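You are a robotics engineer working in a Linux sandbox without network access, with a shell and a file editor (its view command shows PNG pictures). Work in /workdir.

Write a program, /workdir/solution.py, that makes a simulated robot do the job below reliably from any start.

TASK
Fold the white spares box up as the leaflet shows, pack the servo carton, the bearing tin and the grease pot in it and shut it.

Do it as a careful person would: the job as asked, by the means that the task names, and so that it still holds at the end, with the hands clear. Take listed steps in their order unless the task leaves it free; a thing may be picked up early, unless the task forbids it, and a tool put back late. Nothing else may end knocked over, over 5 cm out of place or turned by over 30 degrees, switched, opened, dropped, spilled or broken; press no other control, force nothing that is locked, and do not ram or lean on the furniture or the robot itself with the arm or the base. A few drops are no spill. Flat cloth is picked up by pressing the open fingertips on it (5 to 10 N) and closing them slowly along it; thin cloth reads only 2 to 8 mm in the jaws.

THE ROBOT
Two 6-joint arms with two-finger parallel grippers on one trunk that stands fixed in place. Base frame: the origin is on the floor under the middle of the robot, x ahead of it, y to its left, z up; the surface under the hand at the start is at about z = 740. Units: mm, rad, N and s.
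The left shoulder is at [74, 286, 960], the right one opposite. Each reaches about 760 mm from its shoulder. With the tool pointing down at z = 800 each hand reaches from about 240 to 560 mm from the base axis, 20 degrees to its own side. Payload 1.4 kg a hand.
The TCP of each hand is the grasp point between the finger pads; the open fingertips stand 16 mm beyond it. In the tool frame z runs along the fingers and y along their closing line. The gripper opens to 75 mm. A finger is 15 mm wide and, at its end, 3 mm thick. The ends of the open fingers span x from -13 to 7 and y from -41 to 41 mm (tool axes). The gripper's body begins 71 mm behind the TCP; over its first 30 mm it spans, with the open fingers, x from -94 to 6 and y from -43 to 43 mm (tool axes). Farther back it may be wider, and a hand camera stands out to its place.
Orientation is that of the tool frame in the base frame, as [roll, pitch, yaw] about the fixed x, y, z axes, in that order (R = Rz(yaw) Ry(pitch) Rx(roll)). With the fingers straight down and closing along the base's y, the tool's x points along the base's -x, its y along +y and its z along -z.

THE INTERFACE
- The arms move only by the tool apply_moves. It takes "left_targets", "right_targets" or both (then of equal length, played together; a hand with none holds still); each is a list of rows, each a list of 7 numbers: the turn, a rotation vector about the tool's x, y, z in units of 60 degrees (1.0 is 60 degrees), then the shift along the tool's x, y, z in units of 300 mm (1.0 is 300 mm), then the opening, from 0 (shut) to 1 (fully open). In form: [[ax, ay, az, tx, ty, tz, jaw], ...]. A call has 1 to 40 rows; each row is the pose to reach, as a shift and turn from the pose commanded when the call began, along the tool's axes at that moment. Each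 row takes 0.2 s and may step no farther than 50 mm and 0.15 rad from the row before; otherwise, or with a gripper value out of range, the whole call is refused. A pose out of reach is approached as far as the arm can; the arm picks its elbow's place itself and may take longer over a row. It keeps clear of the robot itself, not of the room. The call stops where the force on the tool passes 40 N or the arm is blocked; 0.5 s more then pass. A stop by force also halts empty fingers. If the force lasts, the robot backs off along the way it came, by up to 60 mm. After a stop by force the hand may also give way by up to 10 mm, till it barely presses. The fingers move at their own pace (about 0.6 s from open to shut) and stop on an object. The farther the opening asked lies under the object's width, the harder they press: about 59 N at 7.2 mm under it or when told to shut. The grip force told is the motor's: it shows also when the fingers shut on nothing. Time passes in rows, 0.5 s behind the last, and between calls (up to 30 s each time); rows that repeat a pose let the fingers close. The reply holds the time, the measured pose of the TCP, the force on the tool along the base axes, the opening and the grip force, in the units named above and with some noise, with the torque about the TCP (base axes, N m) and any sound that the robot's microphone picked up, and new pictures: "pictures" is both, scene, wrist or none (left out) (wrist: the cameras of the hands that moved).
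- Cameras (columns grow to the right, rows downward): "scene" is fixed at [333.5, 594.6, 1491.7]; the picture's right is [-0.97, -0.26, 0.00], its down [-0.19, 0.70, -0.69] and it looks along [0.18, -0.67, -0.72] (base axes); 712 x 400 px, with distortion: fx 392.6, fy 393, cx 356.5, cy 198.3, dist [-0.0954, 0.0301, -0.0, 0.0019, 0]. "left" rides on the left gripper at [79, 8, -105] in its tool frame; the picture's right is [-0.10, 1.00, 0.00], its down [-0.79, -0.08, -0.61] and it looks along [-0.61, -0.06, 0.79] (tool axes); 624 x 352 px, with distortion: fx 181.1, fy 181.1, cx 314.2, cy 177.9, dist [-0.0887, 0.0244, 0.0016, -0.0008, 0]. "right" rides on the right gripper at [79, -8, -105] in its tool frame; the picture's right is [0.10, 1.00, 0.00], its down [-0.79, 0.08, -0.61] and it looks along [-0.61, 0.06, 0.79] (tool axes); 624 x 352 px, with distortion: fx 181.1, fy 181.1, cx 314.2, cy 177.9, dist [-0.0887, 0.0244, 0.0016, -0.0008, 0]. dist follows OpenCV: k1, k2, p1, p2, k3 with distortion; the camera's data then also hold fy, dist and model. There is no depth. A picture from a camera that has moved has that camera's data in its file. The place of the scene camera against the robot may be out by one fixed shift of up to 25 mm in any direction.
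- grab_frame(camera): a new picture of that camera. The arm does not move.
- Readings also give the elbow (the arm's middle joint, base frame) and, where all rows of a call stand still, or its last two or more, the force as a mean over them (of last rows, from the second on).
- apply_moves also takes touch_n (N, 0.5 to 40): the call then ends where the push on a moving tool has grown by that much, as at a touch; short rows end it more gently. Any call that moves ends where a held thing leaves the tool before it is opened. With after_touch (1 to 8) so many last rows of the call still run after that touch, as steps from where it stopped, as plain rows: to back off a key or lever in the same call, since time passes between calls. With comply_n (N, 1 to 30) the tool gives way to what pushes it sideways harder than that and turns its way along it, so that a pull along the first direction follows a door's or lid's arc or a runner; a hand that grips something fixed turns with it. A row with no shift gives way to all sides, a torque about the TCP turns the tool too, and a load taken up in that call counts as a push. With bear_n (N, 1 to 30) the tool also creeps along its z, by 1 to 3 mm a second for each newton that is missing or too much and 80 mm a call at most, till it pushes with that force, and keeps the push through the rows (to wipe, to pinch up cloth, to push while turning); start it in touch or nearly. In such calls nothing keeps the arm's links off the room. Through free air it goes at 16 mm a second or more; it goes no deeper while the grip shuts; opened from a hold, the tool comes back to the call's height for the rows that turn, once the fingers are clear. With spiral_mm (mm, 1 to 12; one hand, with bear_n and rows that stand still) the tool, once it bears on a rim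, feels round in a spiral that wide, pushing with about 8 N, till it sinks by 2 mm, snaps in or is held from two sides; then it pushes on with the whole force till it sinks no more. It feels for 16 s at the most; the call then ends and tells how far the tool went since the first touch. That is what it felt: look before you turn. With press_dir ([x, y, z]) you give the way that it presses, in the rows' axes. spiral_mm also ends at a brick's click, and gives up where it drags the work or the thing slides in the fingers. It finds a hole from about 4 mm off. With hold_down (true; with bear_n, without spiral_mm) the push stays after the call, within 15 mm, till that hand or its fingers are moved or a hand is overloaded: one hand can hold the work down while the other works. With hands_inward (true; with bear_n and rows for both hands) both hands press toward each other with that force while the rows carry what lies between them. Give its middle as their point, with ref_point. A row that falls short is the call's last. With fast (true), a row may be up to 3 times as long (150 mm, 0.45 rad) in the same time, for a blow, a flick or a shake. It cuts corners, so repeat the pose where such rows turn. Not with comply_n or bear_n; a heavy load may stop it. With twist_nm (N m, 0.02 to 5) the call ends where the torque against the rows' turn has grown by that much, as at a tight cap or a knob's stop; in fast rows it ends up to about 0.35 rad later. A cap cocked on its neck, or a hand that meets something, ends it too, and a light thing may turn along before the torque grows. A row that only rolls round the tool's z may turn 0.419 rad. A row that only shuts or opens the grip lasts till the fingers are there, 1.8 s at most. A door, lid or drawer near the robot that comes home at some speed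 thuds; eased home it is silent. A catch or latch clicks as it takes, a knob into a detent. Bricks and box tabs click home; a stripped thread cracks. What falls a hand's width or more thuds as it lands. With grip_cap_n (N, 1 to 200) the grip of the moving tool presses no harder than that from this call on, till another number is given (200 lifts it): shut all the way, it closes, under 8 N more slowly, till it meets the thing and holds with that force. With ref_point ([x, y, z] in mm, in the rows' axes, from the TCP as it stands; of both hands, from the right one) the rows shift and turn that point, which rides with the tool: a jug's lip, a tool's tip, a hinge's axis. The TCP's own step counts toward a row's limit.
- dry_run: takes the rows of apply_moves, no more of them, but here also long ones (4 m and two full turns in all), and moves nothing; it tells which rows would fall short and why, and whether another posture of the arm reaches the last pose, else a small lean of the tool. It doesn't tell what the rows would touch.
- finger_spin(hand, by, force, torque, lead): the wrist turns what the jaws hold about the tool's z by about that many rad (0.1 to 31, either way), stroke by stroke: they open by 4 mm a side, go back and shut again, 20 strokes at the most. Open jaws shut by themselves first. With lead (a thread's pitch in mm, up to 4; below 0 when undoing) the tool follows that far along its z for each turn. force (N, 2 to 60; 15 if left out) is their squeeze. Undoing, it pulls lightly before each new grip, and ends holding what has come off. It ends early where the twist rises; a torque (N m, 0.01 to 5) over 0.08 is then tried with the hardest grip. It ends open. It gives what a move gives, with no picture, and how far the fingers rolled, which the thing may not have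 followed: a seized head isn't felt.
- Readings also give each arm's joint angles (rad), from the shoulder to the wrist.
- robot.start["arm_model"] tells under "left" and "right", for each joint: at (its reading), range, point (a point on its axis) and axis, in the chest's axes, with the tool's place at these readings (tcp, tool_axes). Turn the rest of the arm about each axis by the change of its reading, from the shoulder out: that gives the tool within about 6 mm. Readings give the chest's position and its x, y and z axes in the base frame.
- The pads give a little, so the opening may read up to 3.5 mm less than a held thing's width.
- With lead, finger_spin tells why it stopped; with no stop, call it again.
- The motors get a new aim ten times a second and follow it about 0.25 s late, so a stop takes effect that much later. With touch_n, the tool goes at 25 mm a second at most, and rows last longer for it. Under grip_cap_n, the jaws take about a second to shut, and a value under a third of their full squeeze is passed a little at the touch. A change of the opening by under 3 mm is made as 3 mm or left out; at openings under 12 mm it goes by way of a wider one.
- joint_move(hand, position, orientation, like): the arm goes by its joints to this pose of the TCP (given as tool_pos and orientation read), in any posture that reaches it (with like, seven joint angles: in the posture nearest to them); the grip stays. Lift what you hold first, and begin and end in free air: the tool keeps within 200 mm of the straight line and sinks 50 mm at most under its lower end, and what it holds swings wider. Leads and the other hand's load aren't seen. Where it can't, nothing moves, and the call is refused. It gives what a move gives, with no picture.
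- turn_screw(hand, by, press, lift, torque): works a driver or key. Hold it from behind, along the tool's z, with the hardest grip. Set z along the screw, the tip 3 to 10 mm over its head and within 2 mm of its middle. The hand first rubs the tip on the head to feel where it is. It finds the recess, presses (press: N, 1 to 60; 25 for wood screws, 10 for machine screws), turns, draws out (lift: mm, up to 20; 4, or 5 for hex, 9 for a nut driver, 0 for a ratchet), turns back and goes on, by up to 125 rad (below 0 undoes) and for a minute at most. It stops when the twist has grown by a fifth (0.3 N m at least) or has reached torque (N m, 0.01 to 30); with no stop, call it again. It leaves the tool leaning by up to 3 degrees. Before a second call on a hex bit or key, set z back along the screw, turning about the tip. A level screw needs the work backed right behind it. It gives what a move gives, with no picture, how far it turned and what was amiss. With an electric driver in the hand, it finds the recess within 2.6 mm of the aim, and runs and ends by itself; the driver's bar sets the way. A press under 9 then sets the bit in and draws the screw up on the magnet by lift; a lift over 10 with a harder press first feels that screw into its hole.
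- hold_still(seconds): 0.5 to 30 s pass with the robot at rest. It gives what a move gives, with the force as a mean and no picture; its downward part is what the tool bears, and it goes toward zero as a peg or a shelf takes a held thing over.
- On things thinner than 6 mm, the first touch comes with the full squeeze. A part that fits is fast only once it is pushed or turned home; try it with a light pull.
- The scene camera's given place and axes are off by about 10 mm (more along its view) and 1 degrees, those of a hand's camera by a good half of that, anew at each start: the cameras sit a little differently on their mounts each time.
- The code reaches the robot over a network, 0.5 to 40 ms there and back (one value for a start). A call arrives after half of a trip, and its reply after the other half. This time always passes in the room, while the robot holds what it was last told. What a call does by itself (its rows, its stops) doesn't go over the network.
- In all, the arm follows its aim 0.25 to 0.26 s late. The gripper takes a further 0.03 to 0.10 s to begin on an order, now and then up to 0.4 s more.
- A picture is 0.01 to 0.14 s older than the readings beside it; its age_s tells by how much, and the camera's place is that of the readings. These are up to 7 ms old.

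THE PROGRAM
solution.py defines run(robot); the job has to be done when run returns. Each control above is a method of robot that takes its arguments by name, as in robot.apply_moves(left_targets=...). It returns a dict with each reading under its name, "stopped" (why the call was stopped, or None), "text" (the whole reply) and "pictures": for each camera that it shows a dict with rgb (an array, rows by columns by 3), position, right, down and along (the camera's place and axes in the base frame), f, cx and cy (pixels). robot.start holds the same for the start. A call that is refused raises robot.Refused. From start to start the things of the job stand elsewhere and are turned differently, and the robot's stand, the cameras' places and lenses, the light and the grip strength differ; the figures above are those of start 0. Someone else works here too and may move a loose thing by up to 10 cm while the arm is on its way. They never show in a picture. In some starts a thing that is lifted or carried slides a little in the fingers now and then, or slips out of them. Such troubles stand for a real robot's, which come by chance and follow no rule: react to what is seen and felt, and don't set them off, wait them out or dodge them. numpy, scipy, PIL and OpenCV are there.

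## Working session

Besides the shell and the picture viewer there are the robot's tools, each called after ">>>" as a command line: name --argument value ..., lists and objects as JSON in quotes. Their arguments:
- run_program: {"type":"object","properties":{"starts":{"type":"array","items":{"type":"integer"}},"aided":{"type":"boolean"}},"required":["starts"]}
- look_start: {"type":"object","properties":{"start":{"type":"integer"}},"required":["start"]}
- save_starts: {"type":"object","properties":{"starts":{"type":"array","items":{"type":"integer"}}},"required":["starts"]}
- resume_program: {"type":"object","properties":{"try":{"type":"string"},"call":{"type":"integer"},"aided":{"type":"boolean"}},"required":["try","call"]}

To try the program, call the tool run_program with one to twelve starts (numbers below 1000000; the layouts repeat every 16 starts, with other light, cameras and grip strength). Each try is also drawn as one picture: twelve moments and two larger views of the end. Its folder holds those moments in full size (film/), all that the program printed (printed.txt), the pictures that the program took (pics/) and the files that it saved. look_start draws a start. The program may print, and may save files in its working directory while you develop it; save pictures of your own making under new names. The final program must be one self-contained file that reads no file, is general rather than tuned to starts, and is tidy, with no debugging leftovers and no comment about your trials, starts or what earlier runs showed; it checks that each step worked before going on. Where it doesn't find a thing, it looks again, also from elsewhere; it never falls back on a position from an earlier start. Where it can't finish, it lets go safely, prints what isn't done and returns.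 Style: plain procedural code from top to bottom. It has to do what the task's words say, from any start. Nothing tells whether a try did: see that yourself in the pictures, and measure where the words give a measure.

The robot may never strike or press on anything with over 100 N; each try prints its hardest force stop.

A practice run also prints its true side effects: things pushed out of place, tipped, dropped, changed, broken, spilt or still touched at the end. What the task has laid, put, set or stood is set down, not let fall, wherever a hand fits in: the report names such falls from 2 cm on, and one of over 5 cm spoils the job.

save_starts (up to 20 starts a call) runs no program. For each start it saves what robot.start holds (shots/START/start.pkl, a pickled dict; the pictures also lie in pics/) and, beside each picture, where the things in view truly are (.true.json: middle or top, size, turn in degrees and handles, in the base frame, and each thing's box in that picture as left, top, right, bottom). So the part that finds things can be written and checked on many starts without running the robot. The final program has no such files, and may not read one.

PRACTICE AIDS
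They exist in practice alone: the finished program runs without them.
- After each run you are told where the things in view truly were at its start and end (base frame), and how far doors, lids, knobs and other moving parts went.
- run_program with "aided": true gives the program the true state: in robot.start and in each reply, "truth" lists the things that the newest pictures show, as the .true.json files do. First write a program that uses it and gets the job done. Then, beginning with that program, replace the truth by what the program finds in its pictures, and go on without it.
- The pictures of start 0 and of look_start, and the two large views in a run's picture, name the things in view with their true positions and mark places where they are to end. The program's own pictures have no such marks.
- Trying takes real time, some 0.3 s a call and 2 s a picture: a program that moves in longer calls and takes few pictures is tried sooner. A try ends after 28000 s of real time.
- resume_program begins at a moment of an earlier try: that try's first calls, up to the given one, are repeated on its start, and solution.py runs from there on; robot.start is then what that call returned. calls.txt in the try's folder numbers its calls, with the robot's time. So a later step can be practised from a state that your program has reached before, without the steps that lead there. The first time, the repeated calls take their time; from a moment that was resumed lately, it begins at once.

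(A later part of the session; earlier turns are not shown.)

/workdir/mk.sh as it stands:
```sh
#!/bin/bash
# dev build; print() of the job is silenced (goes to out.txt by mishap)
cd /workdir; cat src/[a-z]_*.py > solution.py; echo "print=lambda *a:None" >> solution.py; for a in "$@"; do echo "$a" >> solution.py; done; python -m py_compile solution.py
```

```bash
cd /workdir; cat src/e_fold.py
```

```text
# -------------------------------------------------------------- folding the body

def nip(hand, crease, way, length, heading, lean):
    """Raise a flat panel a little: one finger presses behind its crease, the other grips its cut edge and tips it up."""
    way, axes = vec(*way, 0), plan_frame()[1]
    spin = np.cross(axes @ way, UP)

    def pose(inner, tilt, width, jaw, z=CARD, down=0.0, lift=0.0):
        c, s = way2(tilt)
        tip, tool, _, _ = at(*(vec(*crease, z + s * width / 2) + way * (inner + c * width / 2)), heading, lean)
        return tip, rot(spin * np.radians(tilt)) @ tool, jaw, np.r_[-UP * down, spin * c * width / 2 * (down + 2 * lift)]

    inner = length + 8 - JAW
    come_over(hand, raised(pose(inner, -2, JAW, JAW), 75))
    move({hand: [pose(inner, -2, JAW, JAW, 12), pose(inner, -2, JAW, JAW), pose(inner, -2.3, JAW, JAW, CARD, 16, -6)]})
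    move({hand: [pose(inner, -2.3, JAW - 8, 0, CARD, 16, -6)]}, rest=4, grip_cap_n=6)
    move({hand: [pose(inner, -2.3, JAW - 8, 0, CARD, 25, -6)]})
    move({hand: [pose(inner, -2.3, JAW - 8, 0, CARD, 25, -6)]}, rest=1, grip_cap_n=15)
    width = opening(hand)
    inner = min((fingers(hand, pad) - vec(*crease, 0)) @ way for pad in (-1, 1))
    tsay("  shut w%.1f in%.1f F%s" % (width, inner, ints(S["reply"][hand + "_force"] @ axes)))  #D
    if width > length:
        edges = [length * way2(degrees) + vec(width - length, -CARD) for degrees in (15, 30, 44)]
        move({hand: [pose(inner, np.degrees(np.arctan2(up, out)), np.hypot(up, out), 0, CARD, 25, 5) for out, up in edges]}, step=6)
        tsay("  up w%.1f" % opening(hand))  #D
    move({hand: [(*aimed_pose(hand)[:2], JAW, np.zeros(3))]}, grip_cap_n=200)
    lift_off(hand, height=75)


def bend_over(hand, other, name, crease, way, length, heading, lean, moment, end, seconds=0):
    """Get under a panel's raised edge and bend it to an angle from which it springs back to about upright."""
    way, lever, angle = vec(*way, 0), length - 15, fold(name)
    edge, below = length * way2(angle) - vec(0, 3)

    def pose(out, z, inward=0.0, up=0.0):
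        return at(*(vec(*crease, z) + way * out), heading, lean, 0, UP * up - way * inward)

    def finger():
        place = fingers(hand) - vec(*crease, 0)
        return place @ way, place[2]

    def spot(degrees):
        c, s = way2(degrees)
        if degrees < 90:
            return off + length * c, max(length * s - np.interp(degrees, (72, 90), (below, 15)), 3)
        return off + lever * c, lever * s + 1.5 - 1.5 * c

    def push(degrees, effort):
        c, s = way2(degrees)
        reach, along = np.interp(degrees, (75, 95), (length, lever)), np.interp(degrees, (35, 70), (2.5, 0.7))
        return effort / reach * vec(s, c) + along * vec(c, -s)

    travel({hand: [pose(max(edge, 0) + 13, 75)]})
    move({hand: [pose(max(edge, 0) + 13, 3), pose(edge, 3, 2.5)]}, step=10, rest=1)
    expect(name, angle, 30)
    off = np.clip(finger()[0] - edge, -3, 7)
    tsay("  touch %s off %.1f" % (ints(finger()), off))  #D
    effort, aim, lift = 0.45 * moment, angle, 0.0
    for _ in range(20):
        aim = min(max(angle + 18, aim), end)
        braced(hand, other, pose(*spot(aim), *push((angle + aim) / 2, effort) + vec(0, lift)))
        out, z = finger() - vec(off, 0)
        angle = np.degrees(max(np.arccos(np.clip(out / length, -1, 1)) * (out > 0), np.arctan2(z - 1.5, out) % (2 * np.pi)))
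        expect(name, max(fold(name), 0.65 * (min(angle, end) - 12)), 0)
        tsay("  aim %.0f m%.0f l%.1f got %.0f %s" % (aim, effort, lift, angle, ints([out, z])))  #D
        if angle > end - 6 or np.hypot(out, z) > length + 4:
            break
        if 30 < angle < 70:
            below = np.clip(length * way2(angle)[1] - z, 9, 16)
        effort = np.clip(effort + 1.6 * (aim - angle - 4), 0.3 * moment, 1.5 * moment)
        lift = np.clip(lift + 0.2 * (spot(aim)[1] - z), -3, 4) if angle < 60 else lift / 2
    if seconds:
        S["robot"].hold_still(seconds=seconds)
    braced(hand, other, pose(*spot(min(angle, end))))
    move({hand: [pose(*spot(a)) for a in (130, 90) if a < angle]
          + [pose(spot(min(angle, 60))[0] + 8, spot(min(angle, 90))[1]), pose(edge + 8 if angle < 90 else off + 28, 80)]}, step=10)
    travel({hand: [standing_by(hand)]})
    lift_off(other)


def fold_side(side):
    hand, other = S["hands"][::side]
    name, crease, way = panel("side", side), (91.5 * side, min(52 * side, 0)), (side, 0)
    if fold(name) < 13:
        expect(name, 17, 15)
        nip(hand, crease, way, 50.5, -90 * side, (0, -10 if side > 0 else 15))
    else:
        hold(other, -55 * side, crease[1] - 15 * side, -70, (14 * side, 22 * side))
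        bend_over(hand, other, name, crease, way, 50.5, -90 if side > 0 else 82, (-8 * side, -12 * side), 215, 148, 3)
        for ear in ("front ear", "back ear"):
            expect(panel(ear, side), -6, 8)


def fold_ear(hand, side, end):
    """Start an ear with a twist between the fingers, which spares its wall, and push it round."""
    name, wall = panel("back ear" if end > 0 else "front ear", side), panel("side", side)
    hinge, angle = 91.5 + 42 / np.tan(np.radians(fold(wall))), fold(name)
    first = -85 if side < 0 and end < 0 else -90 * end
    pad = side * np.sign(tool_axes(first)[0, 1])

    def pose(degrees, force=0.0, jaw=36, lever=47, z=33, pad=pad):
        c, s = way2(degrees)
        return at((hinge - lever * s) * side, (70.7 + lever * c) * end, z, first + side * end * np.clip(1.25 * degrees, 0, 65),
                  (0, -8 * end), jaw, (-force * side * c, -force * end * s, 0), pad)

    expect(name, 75, 35)
    expect(wall, fold(wall), 7)
    if angle < 40:
        travel({hand: [pose(angle, 0, 54, 38, 85, 0)]})
        move({hand: [pose(angle, 0, 54, 38, pad=0)]})
        move({hand: [pose(angle, 0, 9, 38, pad=0)] * 3 + [pose(a, 0, 9, 38, pad=0) for a in np.linspace(angle, 52, 4)]}, step=12, rest=1)
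        tsay("  twisted")  #D
        move({hand: [pose(56, 1.2, 9, 40), pose(62, 1.2, 22, 43), pose(68, 1.2)]}, step=6)
    else:
        travel({hand: [pose(angle - 20, z=85)]})
        move({hand: [pose(angle - 20), pose(68, 1.2)]}, step=15)
    angle, effort = 68, 1.2
    for _ in range(10):
        aim = min(angle + 24, 130)
        move({hand: [pose(aim, effort)]}, step=10, rest=1)
        x, y, _ = fingers(hand, pad)
        angle = np.degrees(np.arctan2(hinge - x * side, y * end - 70.7)) % 360
        tsay("    aim %.0f got %.0f effort %.1f" % (aim, angle, effort))  #D
        if angle > 125:
            break
        effort = np.clip(effort + 0.064 * (aim - angle), 0, 3)
    move({hand: [pose(120), pose(95), pose(65), pose(65, z=85)]})


def ear_angles(end):
    return [fold(panel("back ear" if end > 0 else "front ear", side)) for side in (-1, 1)]


def fold_ears(end):
    hand, other = S["hands"][::end]
    hold(other, -12, -45 * end, 0, (0, 28 * end))
    for side, angle in zip((-1, 1), ear_angles(end)):
        if angle < 62:
            fold_ear(hand, side, end)
    travel({hand: [standing_by(hand)]})
    lift_off(other)


def front_chain(front, top, inner, length):
    """Where (y, z) a point of the inner wall lies for these folds."""
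    return vec(-74.1, 1.5) + vec(-1, 1) * (50.9 * way2(front) + 7 * way2(front + top) + length * way2(front + top + inner))


def curl():
    return fold("top") + fold("inner")


def front_edge():
    return front_chain(fold("front"), fold("top"), fold("inner"), 48.5)


def lift_front_edge():
    expect("top", 5, 4)
    expect("inner", 15, 15)
    nip(S["hands"][1], (-25, -125), (0, -1), 55.5, 0, (0, 0))


def raise_front():
    """Get under the free edge of the front, and swing the front wall up against the ears."""
    other, hand = S["hands"]
    y, z = front_edge()
    if z < 13:
        return lift_front_edge()

    def lifted(degrees):
        (c, s), lean = way2(degrees), np.interp(degrees, (20, 65), (28, 14))
        y, z = vec(-74.1 - 104 * c, 104 * s) + 18 * way2(lean - 90) - 2 * way2(lean)
        return at(-6, y, max(z, 3), 0, (0, lean), 0, (0, 3.7, 2 * c))

    hold(other, -14, 25, 0, (0, -25))
    for name, degrees, spread in (("front", 43, 25), ("top", 10, 7), ("inner", fold("inner"), 12)):
        expect(name, degrees, spread)
    first = np.degrees(np.arctan2(z, -74.1 - y))
    travel({hand: [at(-6, y - 30, max(z + 20, 70), 0, (0, 28))]})
    move({hand: [at(-6, y - 22, max(z - 22, 3), 0, (0, 28)), at(-6, y + 2, max(z - 22, 3), 0, (0, 28), 0, (0, 1, 0))]}, step=12)
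    steer(hand, [lifted(a) for a in (22, 35, 50, 65, 82, 97) if a > first], 7, 2)
    move({hand: [at(-6, y, z, 0, (0, 14)) for y, z in ((-80, 88), (-125, 85), (-135, 125))]}, step=15)
    lift_off(other)
    for side in (-1, 1):
        for name in (panel("side", side), panel("front ear", side)):
            expect(name, fold(name), 6)


def crease_top():
    """Clamp the inner wall straight right down to the top's outer crease and swing it inward, so that this crease gives."""
    other, hand = S["hands"]

    def pose(wall, slope, jaw=0.0, down=0.0, forward=0.0, out=-2.0):
        y, z = front_chain(wall, 0, 0, -7) + out * way2(180 - slope)
        return placed(vec(-6, y, z), about("x", 90 - slope) @ tool_axes(0, (10, 0)), jaw, (0, forward, -down))

    wall = fold("front")
    y, z = front_edge() - front_chain(wall, 0, 0, -7)
    first = np.degrees(np.arctan2(z, -y))
    hold(other, -14, 145, 0, (0, -22))
    travel({hand: [pose(wall, first, 44, out=72)]})
    move({hand: [pose(wall, first, 44)]}, step=15)
    move({hand: [pose(wall, first)]}, rest=4, grip_cap_n=30)
    if not 1 < opening(hand) < 10:
        raise Trouble("the fingers did not get the inner wall")
    tsay("  clamped %s j%.1f" % (ints(fingers(hand)), opening(hand)))  #D
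    for name, degrees, spread in (("front", 42, 15), ("top", 46, 6), ("inner", 14, 20)):
        expect(name, degrees, spread)
    for slope, down in ((85, 4), (103, 5), (122, 5.5)):
        move({hand: [pose(np.interp(slope, (first, 100), (wall, 28)), slope, 0, down)]}, step=10, rest=1)
        tsay("  %d %s j%.1f" % (slope, ints(fingers(hand)), opening(hand)))  #D
    move({hand: [pose(50, 115, 0, 2, 1), pose(68, 118, 0, 2, 2), pose(82, 122, 0, 2, 3)]}, step=10, rest=1)
    tsay("  up %s j%.1f" % (ints(fingers(hand)), opening(hand)))  #D
    move({hand: [pose(65, 112), pose(44, 100)]}, step=10)
    move({hand: [pose(44, 100, 36)]}, rest=2, grip_cap_n=200)
    move({hand: [pose(44, 100, 36, out=75)]})
    lift_off(other)


def rolled():
    return fold("front") > 78 and curl() > 160


def roll_front():
    """Bend the inner wall over the ears and down, and squeeze it to the front wall so that its tabs find their slots."""
    other, hand = S["hands"]
    wall, bend = fold("front"), curl()

    def pose(wall, bend, lever, forward=0.0, down=0.0, wide=False, off=0):
        """One fingertip on the inner wall, the other behind the front wall."""
        slope, lean = wall + bend, np.interp(wall + bend, (175, 245), (34, 3))
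        y, z = front_chain(wall, 0.65 * bend, 0.35 * bend, lever) - (1.5 + off) * way2(90 - slope)
        jaw = (vec(y + 74.1, z - 1.5) @ way2(90 - wall) + 1.5) / np.sin(np.radians(wall + lean))
        return at(-6, y, z, 0, (0, lean), 48 if wide else jaw, (0, forward, -down), 1)

    def pinch(z, jaw, down=0.0, y=-69.5):
        return at(-6, y, z, 0, (0, 0), jaw, (0, 0, -down))

    hold(other, -14, 30, 0, (0, -28))
    first = pose(wall, bend, 23, wide=True, off=18)
    travel({hand: [raised(first, 125)]})
    move({hand: [first]}, grip_cap_n=14)
    for name, degrees, spread in (("front", 45, 15), ("top", 48, 6), ("inner", fold("inner") + 20, 25)):
        expect(name, degrees, spread)
    stations = ((50, 72, 1.8, 0.7), (65, 78, 2.6, 1.2), (80, 85, 3.2, 2))
    steer(hand, [pose(a, max(b, bend + 2), 23, forward, down, True) for a, b, forward, down in stations if a > wall], 4, 1)
    for _ in range(3):
        # With the inner wall eased, the ears slip out from under it.
        steer(hand, [pose(88, 82, 31, 3.8, 1)], 3.5, 2)
        steer(hand, [pose(88, 95, 36, 2.5, 3.5), pose(88, 110, 37, 2, 5), pose(88, 124, 37, 2, 6)], 4, 2)
        if fingers(hand, 1)[2] < 43:
            break
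        move({hand: [pose(88, 100, 36, 3, 3)]}, step=8)
    steer(hand, [pose(88, 137, 37, 2, 4.5), pose(89, 150, 37, 2, 3)], 4, 2)
    if fingers(hand, 1)[2] > 33 or opening(hand) > S["jaw"][hand] + 6:
        raise Trouble("the inner wall did not go down")
    lift_off(other)
    move({hand: [pinch(13, 26, 1, -65)]}, step=6, rest=1)
    tsay("  %s j%.1f g%.0f" % (ints(fingers(hand)), opening(hand), S["reply"][hand + "_grip_force"]))  #D
    for _ in range(4):
        move({hand: [pinch(6, 26, 5), pinch(6, 26)]}, step=6, grip_cap_n=200)
        move({hand: [pinch(6, 0)]}, rest=3, grip_cap_n=45)
        tsay("  %s j%.1f g%.0f" % (ints(fingers(hand)), opening(hand), S["reply"][hand + "_grip_force"]))  #D
        if not 11 < opening(hand) < 22:
            break
        move({hand: [pinch(6, 26)]}, rest=1, grip_cap_n=200)
    if not 6 < opening(hand) < 11.5:
        raise Trouble("the inner wall did not close up to the front wall")
    move({hand: [pinch(6, 0, 14)]}, rest=2)
    tsay("  %s j%.1f g%.0f" % (ints(fingers(hand)), opening(hand), S["reply"][hand + "_grip_force"]))  #D
    let_go(hand)
    may_spring_back()
    for name, degrees in (("front", 90), ("top", 76), ("inner", 103)):
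        know(name, degrees)
    for side in (-1, 1):
        expect(panel("side", side), 89, 3)
        expect(panel("front ear", side), 90, 1)


def press_tabs():
    """Press on the rolled wall till its tabs click home."""
    hand = S["hands"][1]
    travel({hand: [at(-6, -71, 72, 0)]})
    for down in (5, 16, 25):
        move({hand: [at(-6, -71, 56, 0, (0, 0), 0, (0, 0, -down))]}, step=6, rest=2)
        tsay("  %s" % ints(fingers(hand)))  #D
    S["presses"] += 1
    lift_off(hand)


def pinch_front(x, down=0.0, lean=0):
    """Take the rolled front wall between the fingers."""
    hand = S["hands"][1]
    travel({hand: [at(x, -70.6, 85, 0, (lean, 0), 45)]})
    move({hand: [at(x, -70.6, 22, 0, (lean, 0), 45)]})
    move({hand: [at(x, -70.6, 22, 0, (lean, 0), 5)]}, rest=4)
    if not 5.5 < opening(hand) < 16:
        raise Trouble("the fingers did not get the front wall")
    if down:
        move({hand: [at(x, -70.6, 21, 0, (lean, 0), 5, (0, 0, -down))]})


def press_ears():
    """Bend the back ears right round to their walls, so that they stay clear of the back crease."""
    hand, other = S["hands"]
    pinch_front(0, 10, 20)
    for side, angle in zip((-1, 1), ear_angles(1)):
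        def pose(degrees, force=0.0, z=30):
            c, s = way2(degrees)
            return at((91.5 - 43 * s) * side, 70.7 + 43 * c, z, -90, (6 * side, -39), 0, (-force * side * c, -force * s, 0))

        if angle < 90:
            expect(panel("back ear", side), 95, 15)
            travel({hand: [pose(angle - 35, z=85)]})
            move({hand: [pose(angle - 35), pose(70, 0.3), pose(100, 1), pose(125, 1.6), pose(150, 2.2), pose(168, 3.5)]}, step=10, rest=20)
            tsay("  pressed %s" % ints(fingers(hand)))  #D
            move({hand: [pose(150), pose(120), pose(95), pose(70), pose(65, z=85)]}, step=15)
    travel({hand: [standing_by(hand)]})
    let_go(other)


def slide_box(goal, x):
    """Slide and turn the box by its front wall."""
    hand, start, change = S["hands"][1], S["x"][PLACE], way_to(goal)
    pinch_front(x)
    loosen_box(12, 5)
    move({hand: [at(x, -70.6, 23, 0, (0, 0), 5, frame=plan_frame(start + f * change)) for f in np.linspace(0, 1, 5)]}, step=15, rest=1)
    S["x"][PLACE] = start + change
    let_go(hand)
```

```bash
cd /workdir; cat src/f_lid.py
```

```text
# ------------------------------------------------------------------- the lid

def lid_frame(back, lid):
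    """Origin on the lid's crease; axes across the lid, along it and out of its inner face."""
    return vec(0, *(vec(74.1, 1.5) + 51 * way2(back))), about("x", back + lid)


def lid_slope():
    return fold("back") + fold("lid")


def raise_lid(end):
    """Tip the box to get a finger under its lid, and swing the lid and the back wall up."""
    hand, other = S["hands"]
    origin, axes = plan_frame()
    foot, first = vec(0, -75.6, 0), lid_slope()

    def grip(tilt, down=0.0):
        turn = about("x", tilt)
        return at(0, -70.6, 21, 0, (0, 0), 5, (0, 0, -down), frame=(origin + axes @ (foot - turn @ foot), axes @ turn))

    def pose(y, z, forward=0.0, up=0.0):
        return at(0, y, z, 0, (0, -45), 0, (0, -forward, up))

    def pushing(degrees, force):
        (c, s), back = way2(degrees), min(degrees, 92)
        y, z = vec(74.1, 1.5) + 51 * way2(back) + 112 * way2(degrees) + 3 * vec(s, -c)
        return pose(y, z - 0.6 * max(45 - degrees, 0), force * s, force * c)

    pinch_front(0)
    travel({hand: [pose(335, 90)]})
    if first < 8:
        move({other: [grip(10)], hand: [pose(325, 10)]}, step=10)
    move({hand: [pose(325, 8), pose(250, 8)]}, step=15)
    tsay("  tilted")  #D
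    move({other: [grip(0, 5)], hand: [pose(243, 18, 0, 0.6)]}, step=10)
    expect("back", 48, 20)
    expect("lid", 0.6 * max(end - 104, 0), 10)
    move({hand: [pushing(a, 1.7) for a in (25, 45, 60, 75)]}, step=20)
    steer(hand, [pushing(a, 2 if a < 95 else 2.7) for a in np.arange(end, 84, -12)[::-1]], 5, 2)
    move({hand: [pushing(a, 0) for a in (100, 85, 70, 55)] + [pose(235, 120), pose(270, 165), pose(265, 225)]}, step=20)
    tsay("  let go")  #D
    S["stage"] = "open"
    let_go(other)


def flatten_lid():
    """Lay the lid on the table again, to work on its flap."""
    hand, other = S["hands"]

    def pose(degrees, force=0.0):
        c, s = way2(degrees)
        return at(0, 74 + 120 * c, 3 + 120 * s, 0, (0, -10), 0, (0, force * s, -force * c))

    first = max(fold("back") + 15, 30)
    pinch_front(0, 5)
    expect("back", 4, 12)
    travel({hand: [raised(pose(first), 215)]})
    move({hand: [pose(first)]})
    move({hand: [pose(a, force) for a, force in ((45, 0.5), (30, 1), (15, 2), (0, 4)) if a < first]}, step=12, rest=15)
    move({hand: [pose(15, 1), pose(30), pose(45), pose(62)]}, step=12)
    S["stage"] = "lid"
    let_go(other)


def fold_flap():
    hand, other = S["hands"]
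    if fold("flap") < 15:
        expect("flap", 19, 15)
        nip(hand, (0, 262.6), (0, 1), 43.4, 0, (0, 0))
    else:
        hold(other, 0, 175, 0, (5, 28))
        bend_over(hand, other, "flap", (0, 262.6), (0, 1), 43.4, 0, (0, -10), 275, 170, 4)
    expect("back", fold("back"), 3)


def turn_box():
    park(S["hands"][0])
    slide_box(S["shut place"], 50)
    S["stage"] = "turned"
    expect("back", fold("back"), 7)
    expect("lid", fold("lid"), 5)


def on_wing(side, back, lid, wing, jaw, away=0.0, force=(0, 0, 0)):
    """Fingers astride a wing, from the flap's end."""
    origin, axes = lid_frame(back, lid)
    out, along, (c, s) = vec(side * way2(wing)[0], 0, way2(wing)[1]), vec(0, 1, 0), way2(wing / 26 - 5)
    up, across = c * along - s * out, c * out + s * along
    tip = vec(87.2 * side, 106, 0) + 34 * out + away * up
    return placed(origin + axes @ tip, axes @ np.array([across, np.cross(-up, across), -up]).T, jaw, force)


def wings_in():
    return lid_slope() > 126 and min(fold("wing-"), fold("wing+")) > 75


def tuck_wings():
    """Take a wing in each hand, turn them in together, and carry the lid down till they are between the side walls."""
    hand, other = S["hands"]
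    wing = {side: fold(panel("wing", side)) for side in (-1, 1)}
    sides, rest = {hand: -1, other: 1}, vec(fold("back"), fold("lid"))
    taken = rest + max(108 - rest.sum(), 0) * vec(0.8, 0.2)

    def hook(share, gap, up=0.0, pull=0.0):
        (origin, axes), (c, s) = lid_frame(*rest + share * (taken - rest)), way2(wing[-1])
        x, y, z = origin + axes @ vec(-87.2 - 35 * c, 120, 35 * s)
        return at(x - gap * s, y + gap * c, z - 14 + up, wing[-1], (0, 0), 60, (0, -pull, 0), 1)

    def both(folds, turned, jaw=0.0, away=0.0, force=(0, 0, 0)):
        return {h: [on_wing(side, *folds, wing[side] + f * (90 - wing[side]), jaw, away, force) for f in turned]
                for h, side in sides.items()}

    def grasp(hand):
        move({hand: [on_wing(sides[hand], *taken, wing[sides[hand]], 0, 0, (0, -1.5 * (sides[hand] < 0), 0))]}, step=8, rest=4, grip_cap_n=40)
        tsay("  pinched j%.1f %s" % (opening(hand), ints((hand_pose(hand)[0] - aimed_pose(hand)[0]) @ plan_frame()[1])))  #D
        if not 0.8 < opening(hand) < 8:
            raise Trouble("the fingers did not get a wing")

    pinch_front(50, 5)
    for name, spread in (("back", 20), ("lid", 20), ("wing-", 35), ("wing+", 35)):
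        expect(name, fold(name), spread)
    travel({hand: [hook(0, 14, 50)]})
    move({hand: [hook(0, 14), hook(0.35, 2, 0, 0.7), hook(0.7, 2, 0, 1.5)]}, step=12, rest=1)
    tsay("  hooked")  #D
    tip, tool, _, force = on_wing(-1, *taken, wing[-1], 0, 0, (0, -1.5, 0))
    move({hand: [(tip + 7 * unit(force), tool, 18, force)]}, step=8)
    grasp(hand)
    move({hand: [on_wing(-1, *taken, wing[-1], 0, 0, (0, -0.5, -2))]})
    let_go(other)
    travel({other: [at(130, -70, 150, 0, (0, 0), 40), on_wing(1, *taken, wing[1], 55, 50)]})
    move({other: [on_wing(1, *taken, wing[1], 55)]}, step=15)
    grasp(other)
    move(both(taken, (0, 1 / 3, 2 / 3, 1), force=(0, -0.3, -1)), step=10, rest=1)
    tsay("  twisted")  #D
    for folds in ((90, max(taken[1], 26)), (92, max(taken[1], 36)), (93, max(taken[1], 43)), (92, 50), (91, 54)):
        move(both(folds, (1,), force=(0, -0.7, -1.5)), step=8, rest=1)
        tsay("  %d,%d %s" % (*folds, " ".join("%s j%.1f" % (ints((hand_pose(h)[0] - aimed_pose(h)[0]) @ plan_frame()[1]), opening(h)) for h in S["hands"])))  #D
    move(both((91, 54), (1,)))
    move(both((91, 54), (1,), 14), rest=2, grip_cap_n=200)
    move({h: [on_wing(side, 91, 54, 90, 14, 22), raised(on_wing(side, 84, 45, 90, 14, 45), 185)] for h, side in sides.items()}, step=12)
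    may_spring_back()
    for name, degrees, spread in (("back", 90, 4), ("lid", 52, 12), ("wing-", 88, 2), ("wing+", 88, 2)):
        know(name, degrees, spread)


def push_lid():
    """Cradle the corner of lid and flap between the fingers and push it down into the box."""
    hand, other = S["hands"]

    def cradle(total, down=0.0, out=0.0, width=26):
        elevation = np.interp(total, (145, 165, 180), (104, 112, 100))
        corner = vec(74.1, 52.5) + 137.5 * way2(total) + 2 * way2(total - 45)
        q, p = width * way2(total - elevation)
        y, z = corner + (q * way2(total + 90) - p * way2(total)) / 2 + out * way2(elevation)
        return at(0, y, z, 0, (0, elevation - 90), width, (0, 0.8 * (152 < total < 168), -down))

    park(other)
    total = lid_slope()
    expect("lid", 87, 15)
    expect("back", 90, 2)
    if total < 170:
        travel({hand: [cradle(total, out=45, width=40)]})
        move({hand: [cradle(total, out=8, width=36), cradle(total, 2)]}, step=10, rest=1)
        for slope, down in ((150, 4), (157, 4), (165, 5), (172, 6), (178, 7)):
            if slope > total:
                move({hand: [cradle(slope, down)]}, step=8, rest=1)
                tsay("  %d %s" % (slope, ints((hand_pose(hand)[0] - aimed_pose(hand)[0]) @ plan_frame()[1])))  #D
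        lift_off(hand, height=95)
    travel({hand: [at(0, -42, 95, 0, (0, 8))]})
    move({hand: [at(0, -42, 62, 0, (0, 8)), at(0, -42, 52, 0, (0, 8), 0, (0, 0, -10))]}, step=10, rest=10)
    tsay("  pressed %s" % ints(fingers(hand)))  #D
    lift_off(hand, height=120)


def shut_box():
    if not wings_in():
        return tuck_wings() if lies_at(S["shut place"], 22, 10) else turn_box()
    push_lid()


# -------------------------------------------------------------------- the job

def get_ready(robot):
    begin(robot)
    S["tag"] = "find"  #D
    find_blank(robot)
    meet_blank()
    survey([(30, 20, 80, 40, 0)])
    gauge()  #D
    S["tag"] = "clear"  #D
    clear_table()
    S["tag"] = "drag"  #D
    meet_blank()
    settle_blank()
    gauge()  #D
    observe()
    checkpoint("ready")  #D


def fold_body():
    for side in (1, -1):
        persist("fold up side wall %d" % side, lambda: fold(panel("side", side)) > 70, fold_side, side, tries=7)
        persist("slide the box back", lambda: lies_at(S["body place"], 14, 6), drag_blank, S["body place"])
    persist("lift the edge of the front", lambda: front_edge()[1] > 14, lift_front_edge, tries=6)
    for end in (1, -1):
        persist("fold in the ears %d" % end, lambda: min(ear_angles(end)) >= 62, fold_ears, end)
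    persist("raise the front", lambda: fold("front") > 24, raise_front, tries=7)
    persist("crease the top of the front", lambda: fold("top") > 30 and curl() > 48, crease_top)
    persist("roll the front over", rolled, roll_front)
    persist("lock the tabs", lambda: S["clicks"] > 1 or S["presses"] > 2, press_tabs)
    persist("press the back ears in", lambda: min(ear_angles(1)) > 88, press_ears)


def fold_lid():
    S["stage"] = "lid"
    persist("slide the box over", lambda: lies_at(S["lid place"], 20, 6), slide_box, S["lid place"], 0)
    persist("raise the back wall", lambda: fold("back") > 32, raise_lid, 100)
    persist("lay the lid down", lambda: fold("back") < 12, flatten_lid)
    persist("fold the flap", lambda: fold("flap") > 88, fold_flap, tries=7)
    persist("raise the lid", lambda: fold("back") > 32, raise_lid, 120)


def pack_and_shut():
    persist("turn the box", lambda: lies_at(S["shut place"], 14, 6), turn_box)
    persist("pack the parts", lambda: all(map(inside, PARTS)), pack)
    persist("shut the lid", lambda: wings_in() and lid_slope() > 174, shut_box, tries=8)
    park(*HANDS)
```

```bash
cd /workdir; cat src/d_ready.py
```

```text
# --------------------------------------------------------------- getting ready

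def measure(shot):
    """Learn a camera's and its arm's errors from a picture of the flat blank."""
    fresh = shot["camera"] not in S["white"]
    tips = find_fingertips(shot) if fresh and shot["camera"] != "scene" else None
    if tips is not None:
        fit_mount(shot, tips)
    for searching in (True,) if fresh else (False, True):
        prior, cov = belief()
        start = prior.copy()
        if searching:
            start[PLACE] = find_box(shot, range(-44, 45, 4) if S["white"] else range(-180, 180, 4))
        if searching and (not fresh or np.abs(start - prior)[PLACE].max() > 55):
            prior[PLACE] = start[PLACE]
            cov[PLACE, PLACE] += np.square([60, 60, 0.3])
        x, cov, matches, points = refine([shot], start, prior, cov, (24, 16, 10, 6, 4, 3, 3))
        note("fit", None, x=x); say("  measure", shot["camera"][0], searching, tips is not None, matches, points, ints(x[PLACE] * (1, 1, 57.3)))  #D
        if matches > max(60, 0.55 * points):
            S["x"], S["cov"] = x, cov
            if fresh:
                learn_white(shot)
            return True
    return False


def find_blank(robot):
    """Find the flat blank in the scene camera's picture, and plan where to work on it."""
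    shot = develop(dict(robot.start["pictures"]["scene"], camera="scene", jaws={hand: opening(hand) for hand in HANDS},
                        joints={hand: read_joints(hand) for hand in HANDS}))
    for hand in HANDS:
        resync(hand)
    if not measure(shot):
        park(*HANDS)
        shot = snap("scene")
        if not measure(shot):
            raise Trouble("the flat box was not found")
    S["mirror"] = 1 if np.cos(S["x"][BOX + 5]) > 0 else -1
    S["hands"], S["stage"] = HANDS[::S["mirror"]], "body"
    nearest, farthest = blank_points(S["x"][PLACE])[:, 0].min(), free_depth(shot)
    depth = np.clip(nearest + 100, 385, 400)
    S["blank place"] = table_place(min(depth, farthest - 178), 30, 20)
    S["body place"] = table_place(min(396, farthest - 143), 30, 20)
    S["lid place"] = table_place(min(depth, farthest - 140), -60, 0)
    S["shut place"] = table_place(min(420, farthest - 105), -10, -80)
    say("plan", ints(vec(nearest, farthest)), [ints(S[k + " place"] * (1, 1, 57.3)) for k in ("blank", "body", "lid", "shut")])  #D


def blank_points(place):
    """Points all over the flat blank, lying at a place."""
    points = np.vstack([EDGE_PLACE, corners((-45, 0, 45), range(-140, 260, 40), (0,))])
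    return (points @ rot(UP * place[2]).T)[:, :2] + place[:2]


def meet_blank():
    """Let both hand cameras find the blank."""
    for higher in (30, 80, 130):
        middle = blank_points(S["x"][PLACE]).mean(0)
        travel({hand: [over(hand, max(middle[0], 350), middle[1] + 150 * SIDE[hand], 130 + higher)] for hand in HANDS})
        if all([measure(shot) for shot in [snap(hand) for hand in HANDS]]):
            return
    raise Trouble("the hand cameras do not find the flat box")


def survey(views):
    """Look at the flat blank from some sides, to learn where the hands truly are."""
    for hand, other in (HANDS, HANDS[::-1]):
        park(other)
        for x, y, z, turn, lean in views:
            side, (box_x, box_y) = SIDE[hand], S["x"][PLACE[:2]]
            travel({hand: [over(hand, max(box_x, 350) + x, box_y + y * side, z, turn * side, (0, lean * side))]})
            measure(snap(hand))


def drag_blank(goal):
    """Slide the blank to a place with a fingertip of each hand on it."""
    start, change, spots = S["x"][PLACE], way_to(goal), {}
    for hand, y in zip(S["hands"], (200, -155)):
        middle = at(0, y, 0, 0, frame=plan_frame(start + change / 2))[0]
        spots[hand] = (np.clip(400 - middle[0], -55, 55), y)

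    def pose(hand, share, z, force=0.0, pull=0.0):
        point, ahead = (at(*spots[hand], z, 0, frame=plan_frame(start + f * change))[0] for f in (share, share + 0.01))
        return (*over(hand, *point[:2], z, jaw=0)[:3], pull * unit(ahead - point) - force * UP)

    travel({hand: [pose(hand, 0, 60)] for hand in HANDS})
    move({hand: [pose(hand, 0, CARD - 2), pose(hand, 0, CARD - 2, 6)] for hand in HANDS}, rest=1)
    move({hand: [pose(hand, f, CARD - 2, 6, 3.5) for f in (0.03, 0.25, 0.5, 0.75, 1)] for hand in HANDS}, step=14, rest=1)
    lift_off(*HANDS, height=60)
    S["x"][PLACE] = start + change
    loosen_box(12, 4)


def settle_blank():
    """Bring the blank to its place, and finish measuring the arms there."""
    for _ in range(5):
        if lies_at(S["blank place"], 14, 4):
            survey([(-10, 0, 150, 0, 0), (40, 20, 70, 40, 0), (-20, -50, 70, -50, -15), (20, 40, 90, 70, -20)])
        if lies_at(S["blank place"], 18, 5):
            S["cov"][:BOX], S["cov"][:, :BOX] = 0, 0
            S["cov"][range(BOX), range(BOX)] = 1e-10
            return
        attempt("slide the flat box", drag_blank, S["blank place"])
        meet_blank()
    raise Trouble("could not move the flat box to where the hands reach it")


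# -------------------------------------------------------------- the three parts

def find_parts(names):
    """Look over the table with the right hand until these parts are found."""
    missing = list(names)
    for x, y in ((420, -230), (340, -140), (480, -320), (480, -110), (330, -330), (400, 20)):
        travel({"right": [over("right", x, y, 195)]})
        shot = snap("right")
        for name in list(missing):
            found = find_part(shot, name)
            if found is not None:
                S["parts"][name] = found[0]
                missing.remove(name)
                spotted(name, found)  #D
        if not missing:
            return
    raise Trouble("the %s was not found" % missing[0])


def inside(name, margin=0.0):
    """Whether a part lies on the box's floor, clear of where the wings and the flap go."""
    origin, axes = plan_frame()
    x, y, _ = ((part_corners(name, S["parts"][name]) - origin) @ axes).T
    return np.abs(x).max() < 81 + margin and -54 - margin < y.min() and y.max() < 68 + margin


def grasp_for(name):
    """The pose round a part that comes easily to the arm and keeps clear of the chest and of other things."""
    x, y, yaw = S["parts"][name]
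    length, width = PARTS[name][:2]
    ahead, boxed = bearing("right", vec(x, y))[0], S["stage"] == "turned" and inside(name, 25)
    others = np.vstack([part_corners(other, place) for other, place in S["parts"].items() if other != name])[:, :2]
    if S["stage"] == "turned":
        origin, axes = plan_frame()
        walls = EDGE_PLACE[EDGE_PANEL == 0] * vec(1, 0.95, 1) @ axes.T + origin
        others = np.vstack([others, walls[:, :2]])
    turns = np.arange(-90, 91, 15) if length == width else (np.degrees(yaw) - ahead + 90) % 180 - vec(270, 90, -90)
    options = []
    for turn in turns[np.abs(turns) < 104]:
        for lean in (-10, 0, 12, 24)[:2 if x > 330 else 4]:
            pose = reachable("right", over("right", x, y, 4 + CARD * boxed, turn, -lean * way2(ahead + turn), width + (14 if boxed else 22)))
            q = joints_for("right", pose, home_joints("right", pose[0]))
            solid = np.vstack(arm_parts("right", q, pose[2])[:5])
            chest = np.maximum(solid[:, 0] - 160, solid[:, 2] - 872).min()
            spots = (pose[0] + corners((5, -8, -20, -40)[:3 + boxed], (-pose[2] / 2 - 3, pose[2] / 2 + 3), (0,)) @ pose[1].T)[:, :2]
            room = np.linalg.norm(spots[:, None] - others, axis=2).min()
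            cost = abs(turn) / 90 + lean / 30 + 12 * abs(pose[1][2, 1]) + max(28 - chest, 0) / 3 + max(12 - room, 0) / 2
            options.append((cost, pose))
    return min(options, key=lambda option: option[0])[1]


def carry_part(name, point, heading, height):
    """Pick a part up, carry it just high enough and set it down at a point."""
    hand, width = "right", PARTS[name][1]
    past_lid = [over(hand, S["x"][BOX], S["x"][BOX + 1] - 170, height + 40)] * (S["stage"] == "turned" and not inside(name, 25))
    if past_lid:
        travel({hand: past_lid})
    for _ in range(4):
        before = S["parts"][name]
        travel({hand: [raised(grasp_for(name), 115, JAW), raised(grasp_for(name), 75, JAW)]})
        found = find_part(snap(hand), name)
        if found is None:
            find_parts([name])
            continue
        S["parts"][name] = found[0]
        spotted(name, found)  #D
        if np.hypot(*(found[0] - before)[:2]) < 15:
            break
    tip, tool, jaw, _ = grasp = grasp_for(name)
    move({hand: [raised(grasp, 58), (tip, tool, jaw, -1.5 * UP)]}, step=20)
    move({hand: [(tip, tool, 0, -UP)]}, rest=5, grip_cap_n=30)
    low, held = hand_pose(hand)[0][2] - TABLE, opening(hand)
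    say("  grasp", name, held, low, ints(hand_pose(hand)[0] - tip))  #D
    if abs(held - width + 1) > 5:
        raise Trouble("the fingers did not get the " + name)
    goal = (point + UP * low, about("z", heading - np.degrees(np.arctan2(-tool[1, 0], -tool[0, 0]))) @ tool, 0, -3 * UP)
    origin = (vec(*tip[:2], TABLE + low), tool, 0, -3 * UP)
    way = [origin] + [(pose[0], *goal[1:]) for pose in past_lid if point[1] > pose[0][1]] + [goal]
    for way in (way, way[::-1]):
        move({hand: [raised(pose, low + height) for pose in way[:1] + way + way[-1:]] + way[-1:]}, step=25, rest=1, slips=0)
        if opening(hand) < held - 6:
            raise Trouble("the %s slipped out" % name)
        if hand_pose(hand)[0][2] < way[-1][0][2] + 10:
            break
    move({hand: [(*way[-1][:2], held + 11, -UP)]}, rest=2, grip_cap_n=200)
    lift_off(hand, height=height + 30)
    if way[-1] is origin:
        raise Trouble("something lay where the %s was to go" % name)
    S["parts"][name] = vec(*point[:2], np.radians(heading))


def needed_room():
    """Points of the table that the box will pass over."""
    stops = [S["x"][PLACE], S["blank place"], S["lid place"]] if S["stage"] == "body" else [S["x"][PLACE]]
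    places = [a + f * way_to(b, a) for a, b in zip(stops, stops[1:]) for f in np.linspace(0, 1, 7)]
    body = [S[key][:2] + radius * way2(angle) for key in ("lid place", "shut place")
            for angle in range(0, 360, 10) for radius in (40, 90, 130)]
    return np.vstack([blank_points(place) for place in places + [S["shut place"]]] + [body])


def well_placed(point, room, margin):
    reach = bearing("right", point)[1]
    return point[0] > 320 - margin and reach < 485 + margin and np.linalg.norm(room - point[:2], axis=1).min() > 72 - margin


def put_aside(name):
    """Move a part to the nearest spot that the box will not cover and that the hand reaches well."""
    room, here = needed_room(), S["parts"][name][:2]
    others = np.array([place[:2] for other, place in S["parts"].items() if other != name])
    spots = [spot[:2] for spot in corners(range(330, 580, 10), range(-385, -150, 10), (0,))
             if well_placed(spot, room, 0) and np.linalg.norm(others - spot[:2], axis=1).min() > 76]
    if not spots:
        raise Trouble("there is no free spot for the " + name)
    spot = min(spots, key=lambda spot: np.linalg.norm(spot - here))
    carry_part(name, vec(*spot, TABLE), bearing("right", spot)[0], 62 if S["stage"] == "turned" else 42)


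def clear_table():
    """Move the parts out of the way of the folding."""
    park("left")
    for _ in range(7):
        find_parts(PARTS)
        room = needed_room()
        names = [name for name in PARTS if not well_placed(S["parts"][name], room, 12)]
        if not names:
            return
        for name in sorted(names, key=lambda name: S["parts"][name][1]):
            if not attempt("move the %s aside" % name, put_aside, name):
                break
    raise Trouble("could not move the parts out of the way")


def check_packing():
    """Look into the box, and then over the table for what is not in it."""
    travel({"right": [at(15 * S["mirror"], 30, 150, 90 + 15 * S["mirror"], (0, 10), JAW)]})
    shot = snap("right")
    found = {name: find_part(shot, name) for name in PARTS}
    S["parts"].update({name: part[0] for name, part in found.items() if part is not None})
    [spotted(name, part) for name, part in found.items() if part is not None]  #D
    if None in found.values():
        find_parts([name for name in PARTS if found[name] is None])


def pack():
    park("left")
    check_packing()
    for name, x, y in (("grease pot", 0, -22), ("bearing tin", -42, 20), ("servo carton", 42, 20)):
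        if not inside(name):
            if not inside(name, 25) and not well_placed(S["parts"][name], np.zeros((1, 2)), 25):
                put_aside(name)
            carry_part(name, at(x * S["mirror"], y, CARD, 0)[0], np.degrees(S["x"][BOX + 5]) + 90, 62)
    check_packing()
```

```bash
cd /workdir; ./mk.sh; cat o.sh; cat rs.py
```

```text
#!/bin/bash
# o.sh RUN [from-pattern] [extra grep -v pattern]: log of each start from the first line matching
cd /workdir; for d in runs/$(printf %03d $1)_*; do echo "== $d"; awk -v p="${2:-.}" 'f||$0~p{f=1;print}' $d/out.txt | grep -Ev "^  (measure|seen|grasp)|^gauge${3:+|$3}" | cut -c1-${W:-150}; done
#!/usr/bin/env python3
# rs.py RUN CKNAME ENTRYCODE : append the checkpoint to solution.py; prints try and call for resume_program
import sys,glob,pickle,base64,os
d=glob.glob("/workdir/runs/"+("0"*(3-len(sys.argv[1].split("_")[0])))+sys.argv[1]+("" if "_" in sys.argv[1] else "_*"))[0]
cks=pickle.load(open(d+'/log.pkl','rb'))['ck']; ck=cks[[k for k in cks if k.startswith(sys.argv[2])][-1]]
open('/workdir/solution.py','a').write('\nRESUME=%r\nENTRY=%r\n'%(base64.b64encode(pickle.dumps(ck)),sys.argv[3]))
print('try',os.path.basename(d),'call',ck[0])
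```

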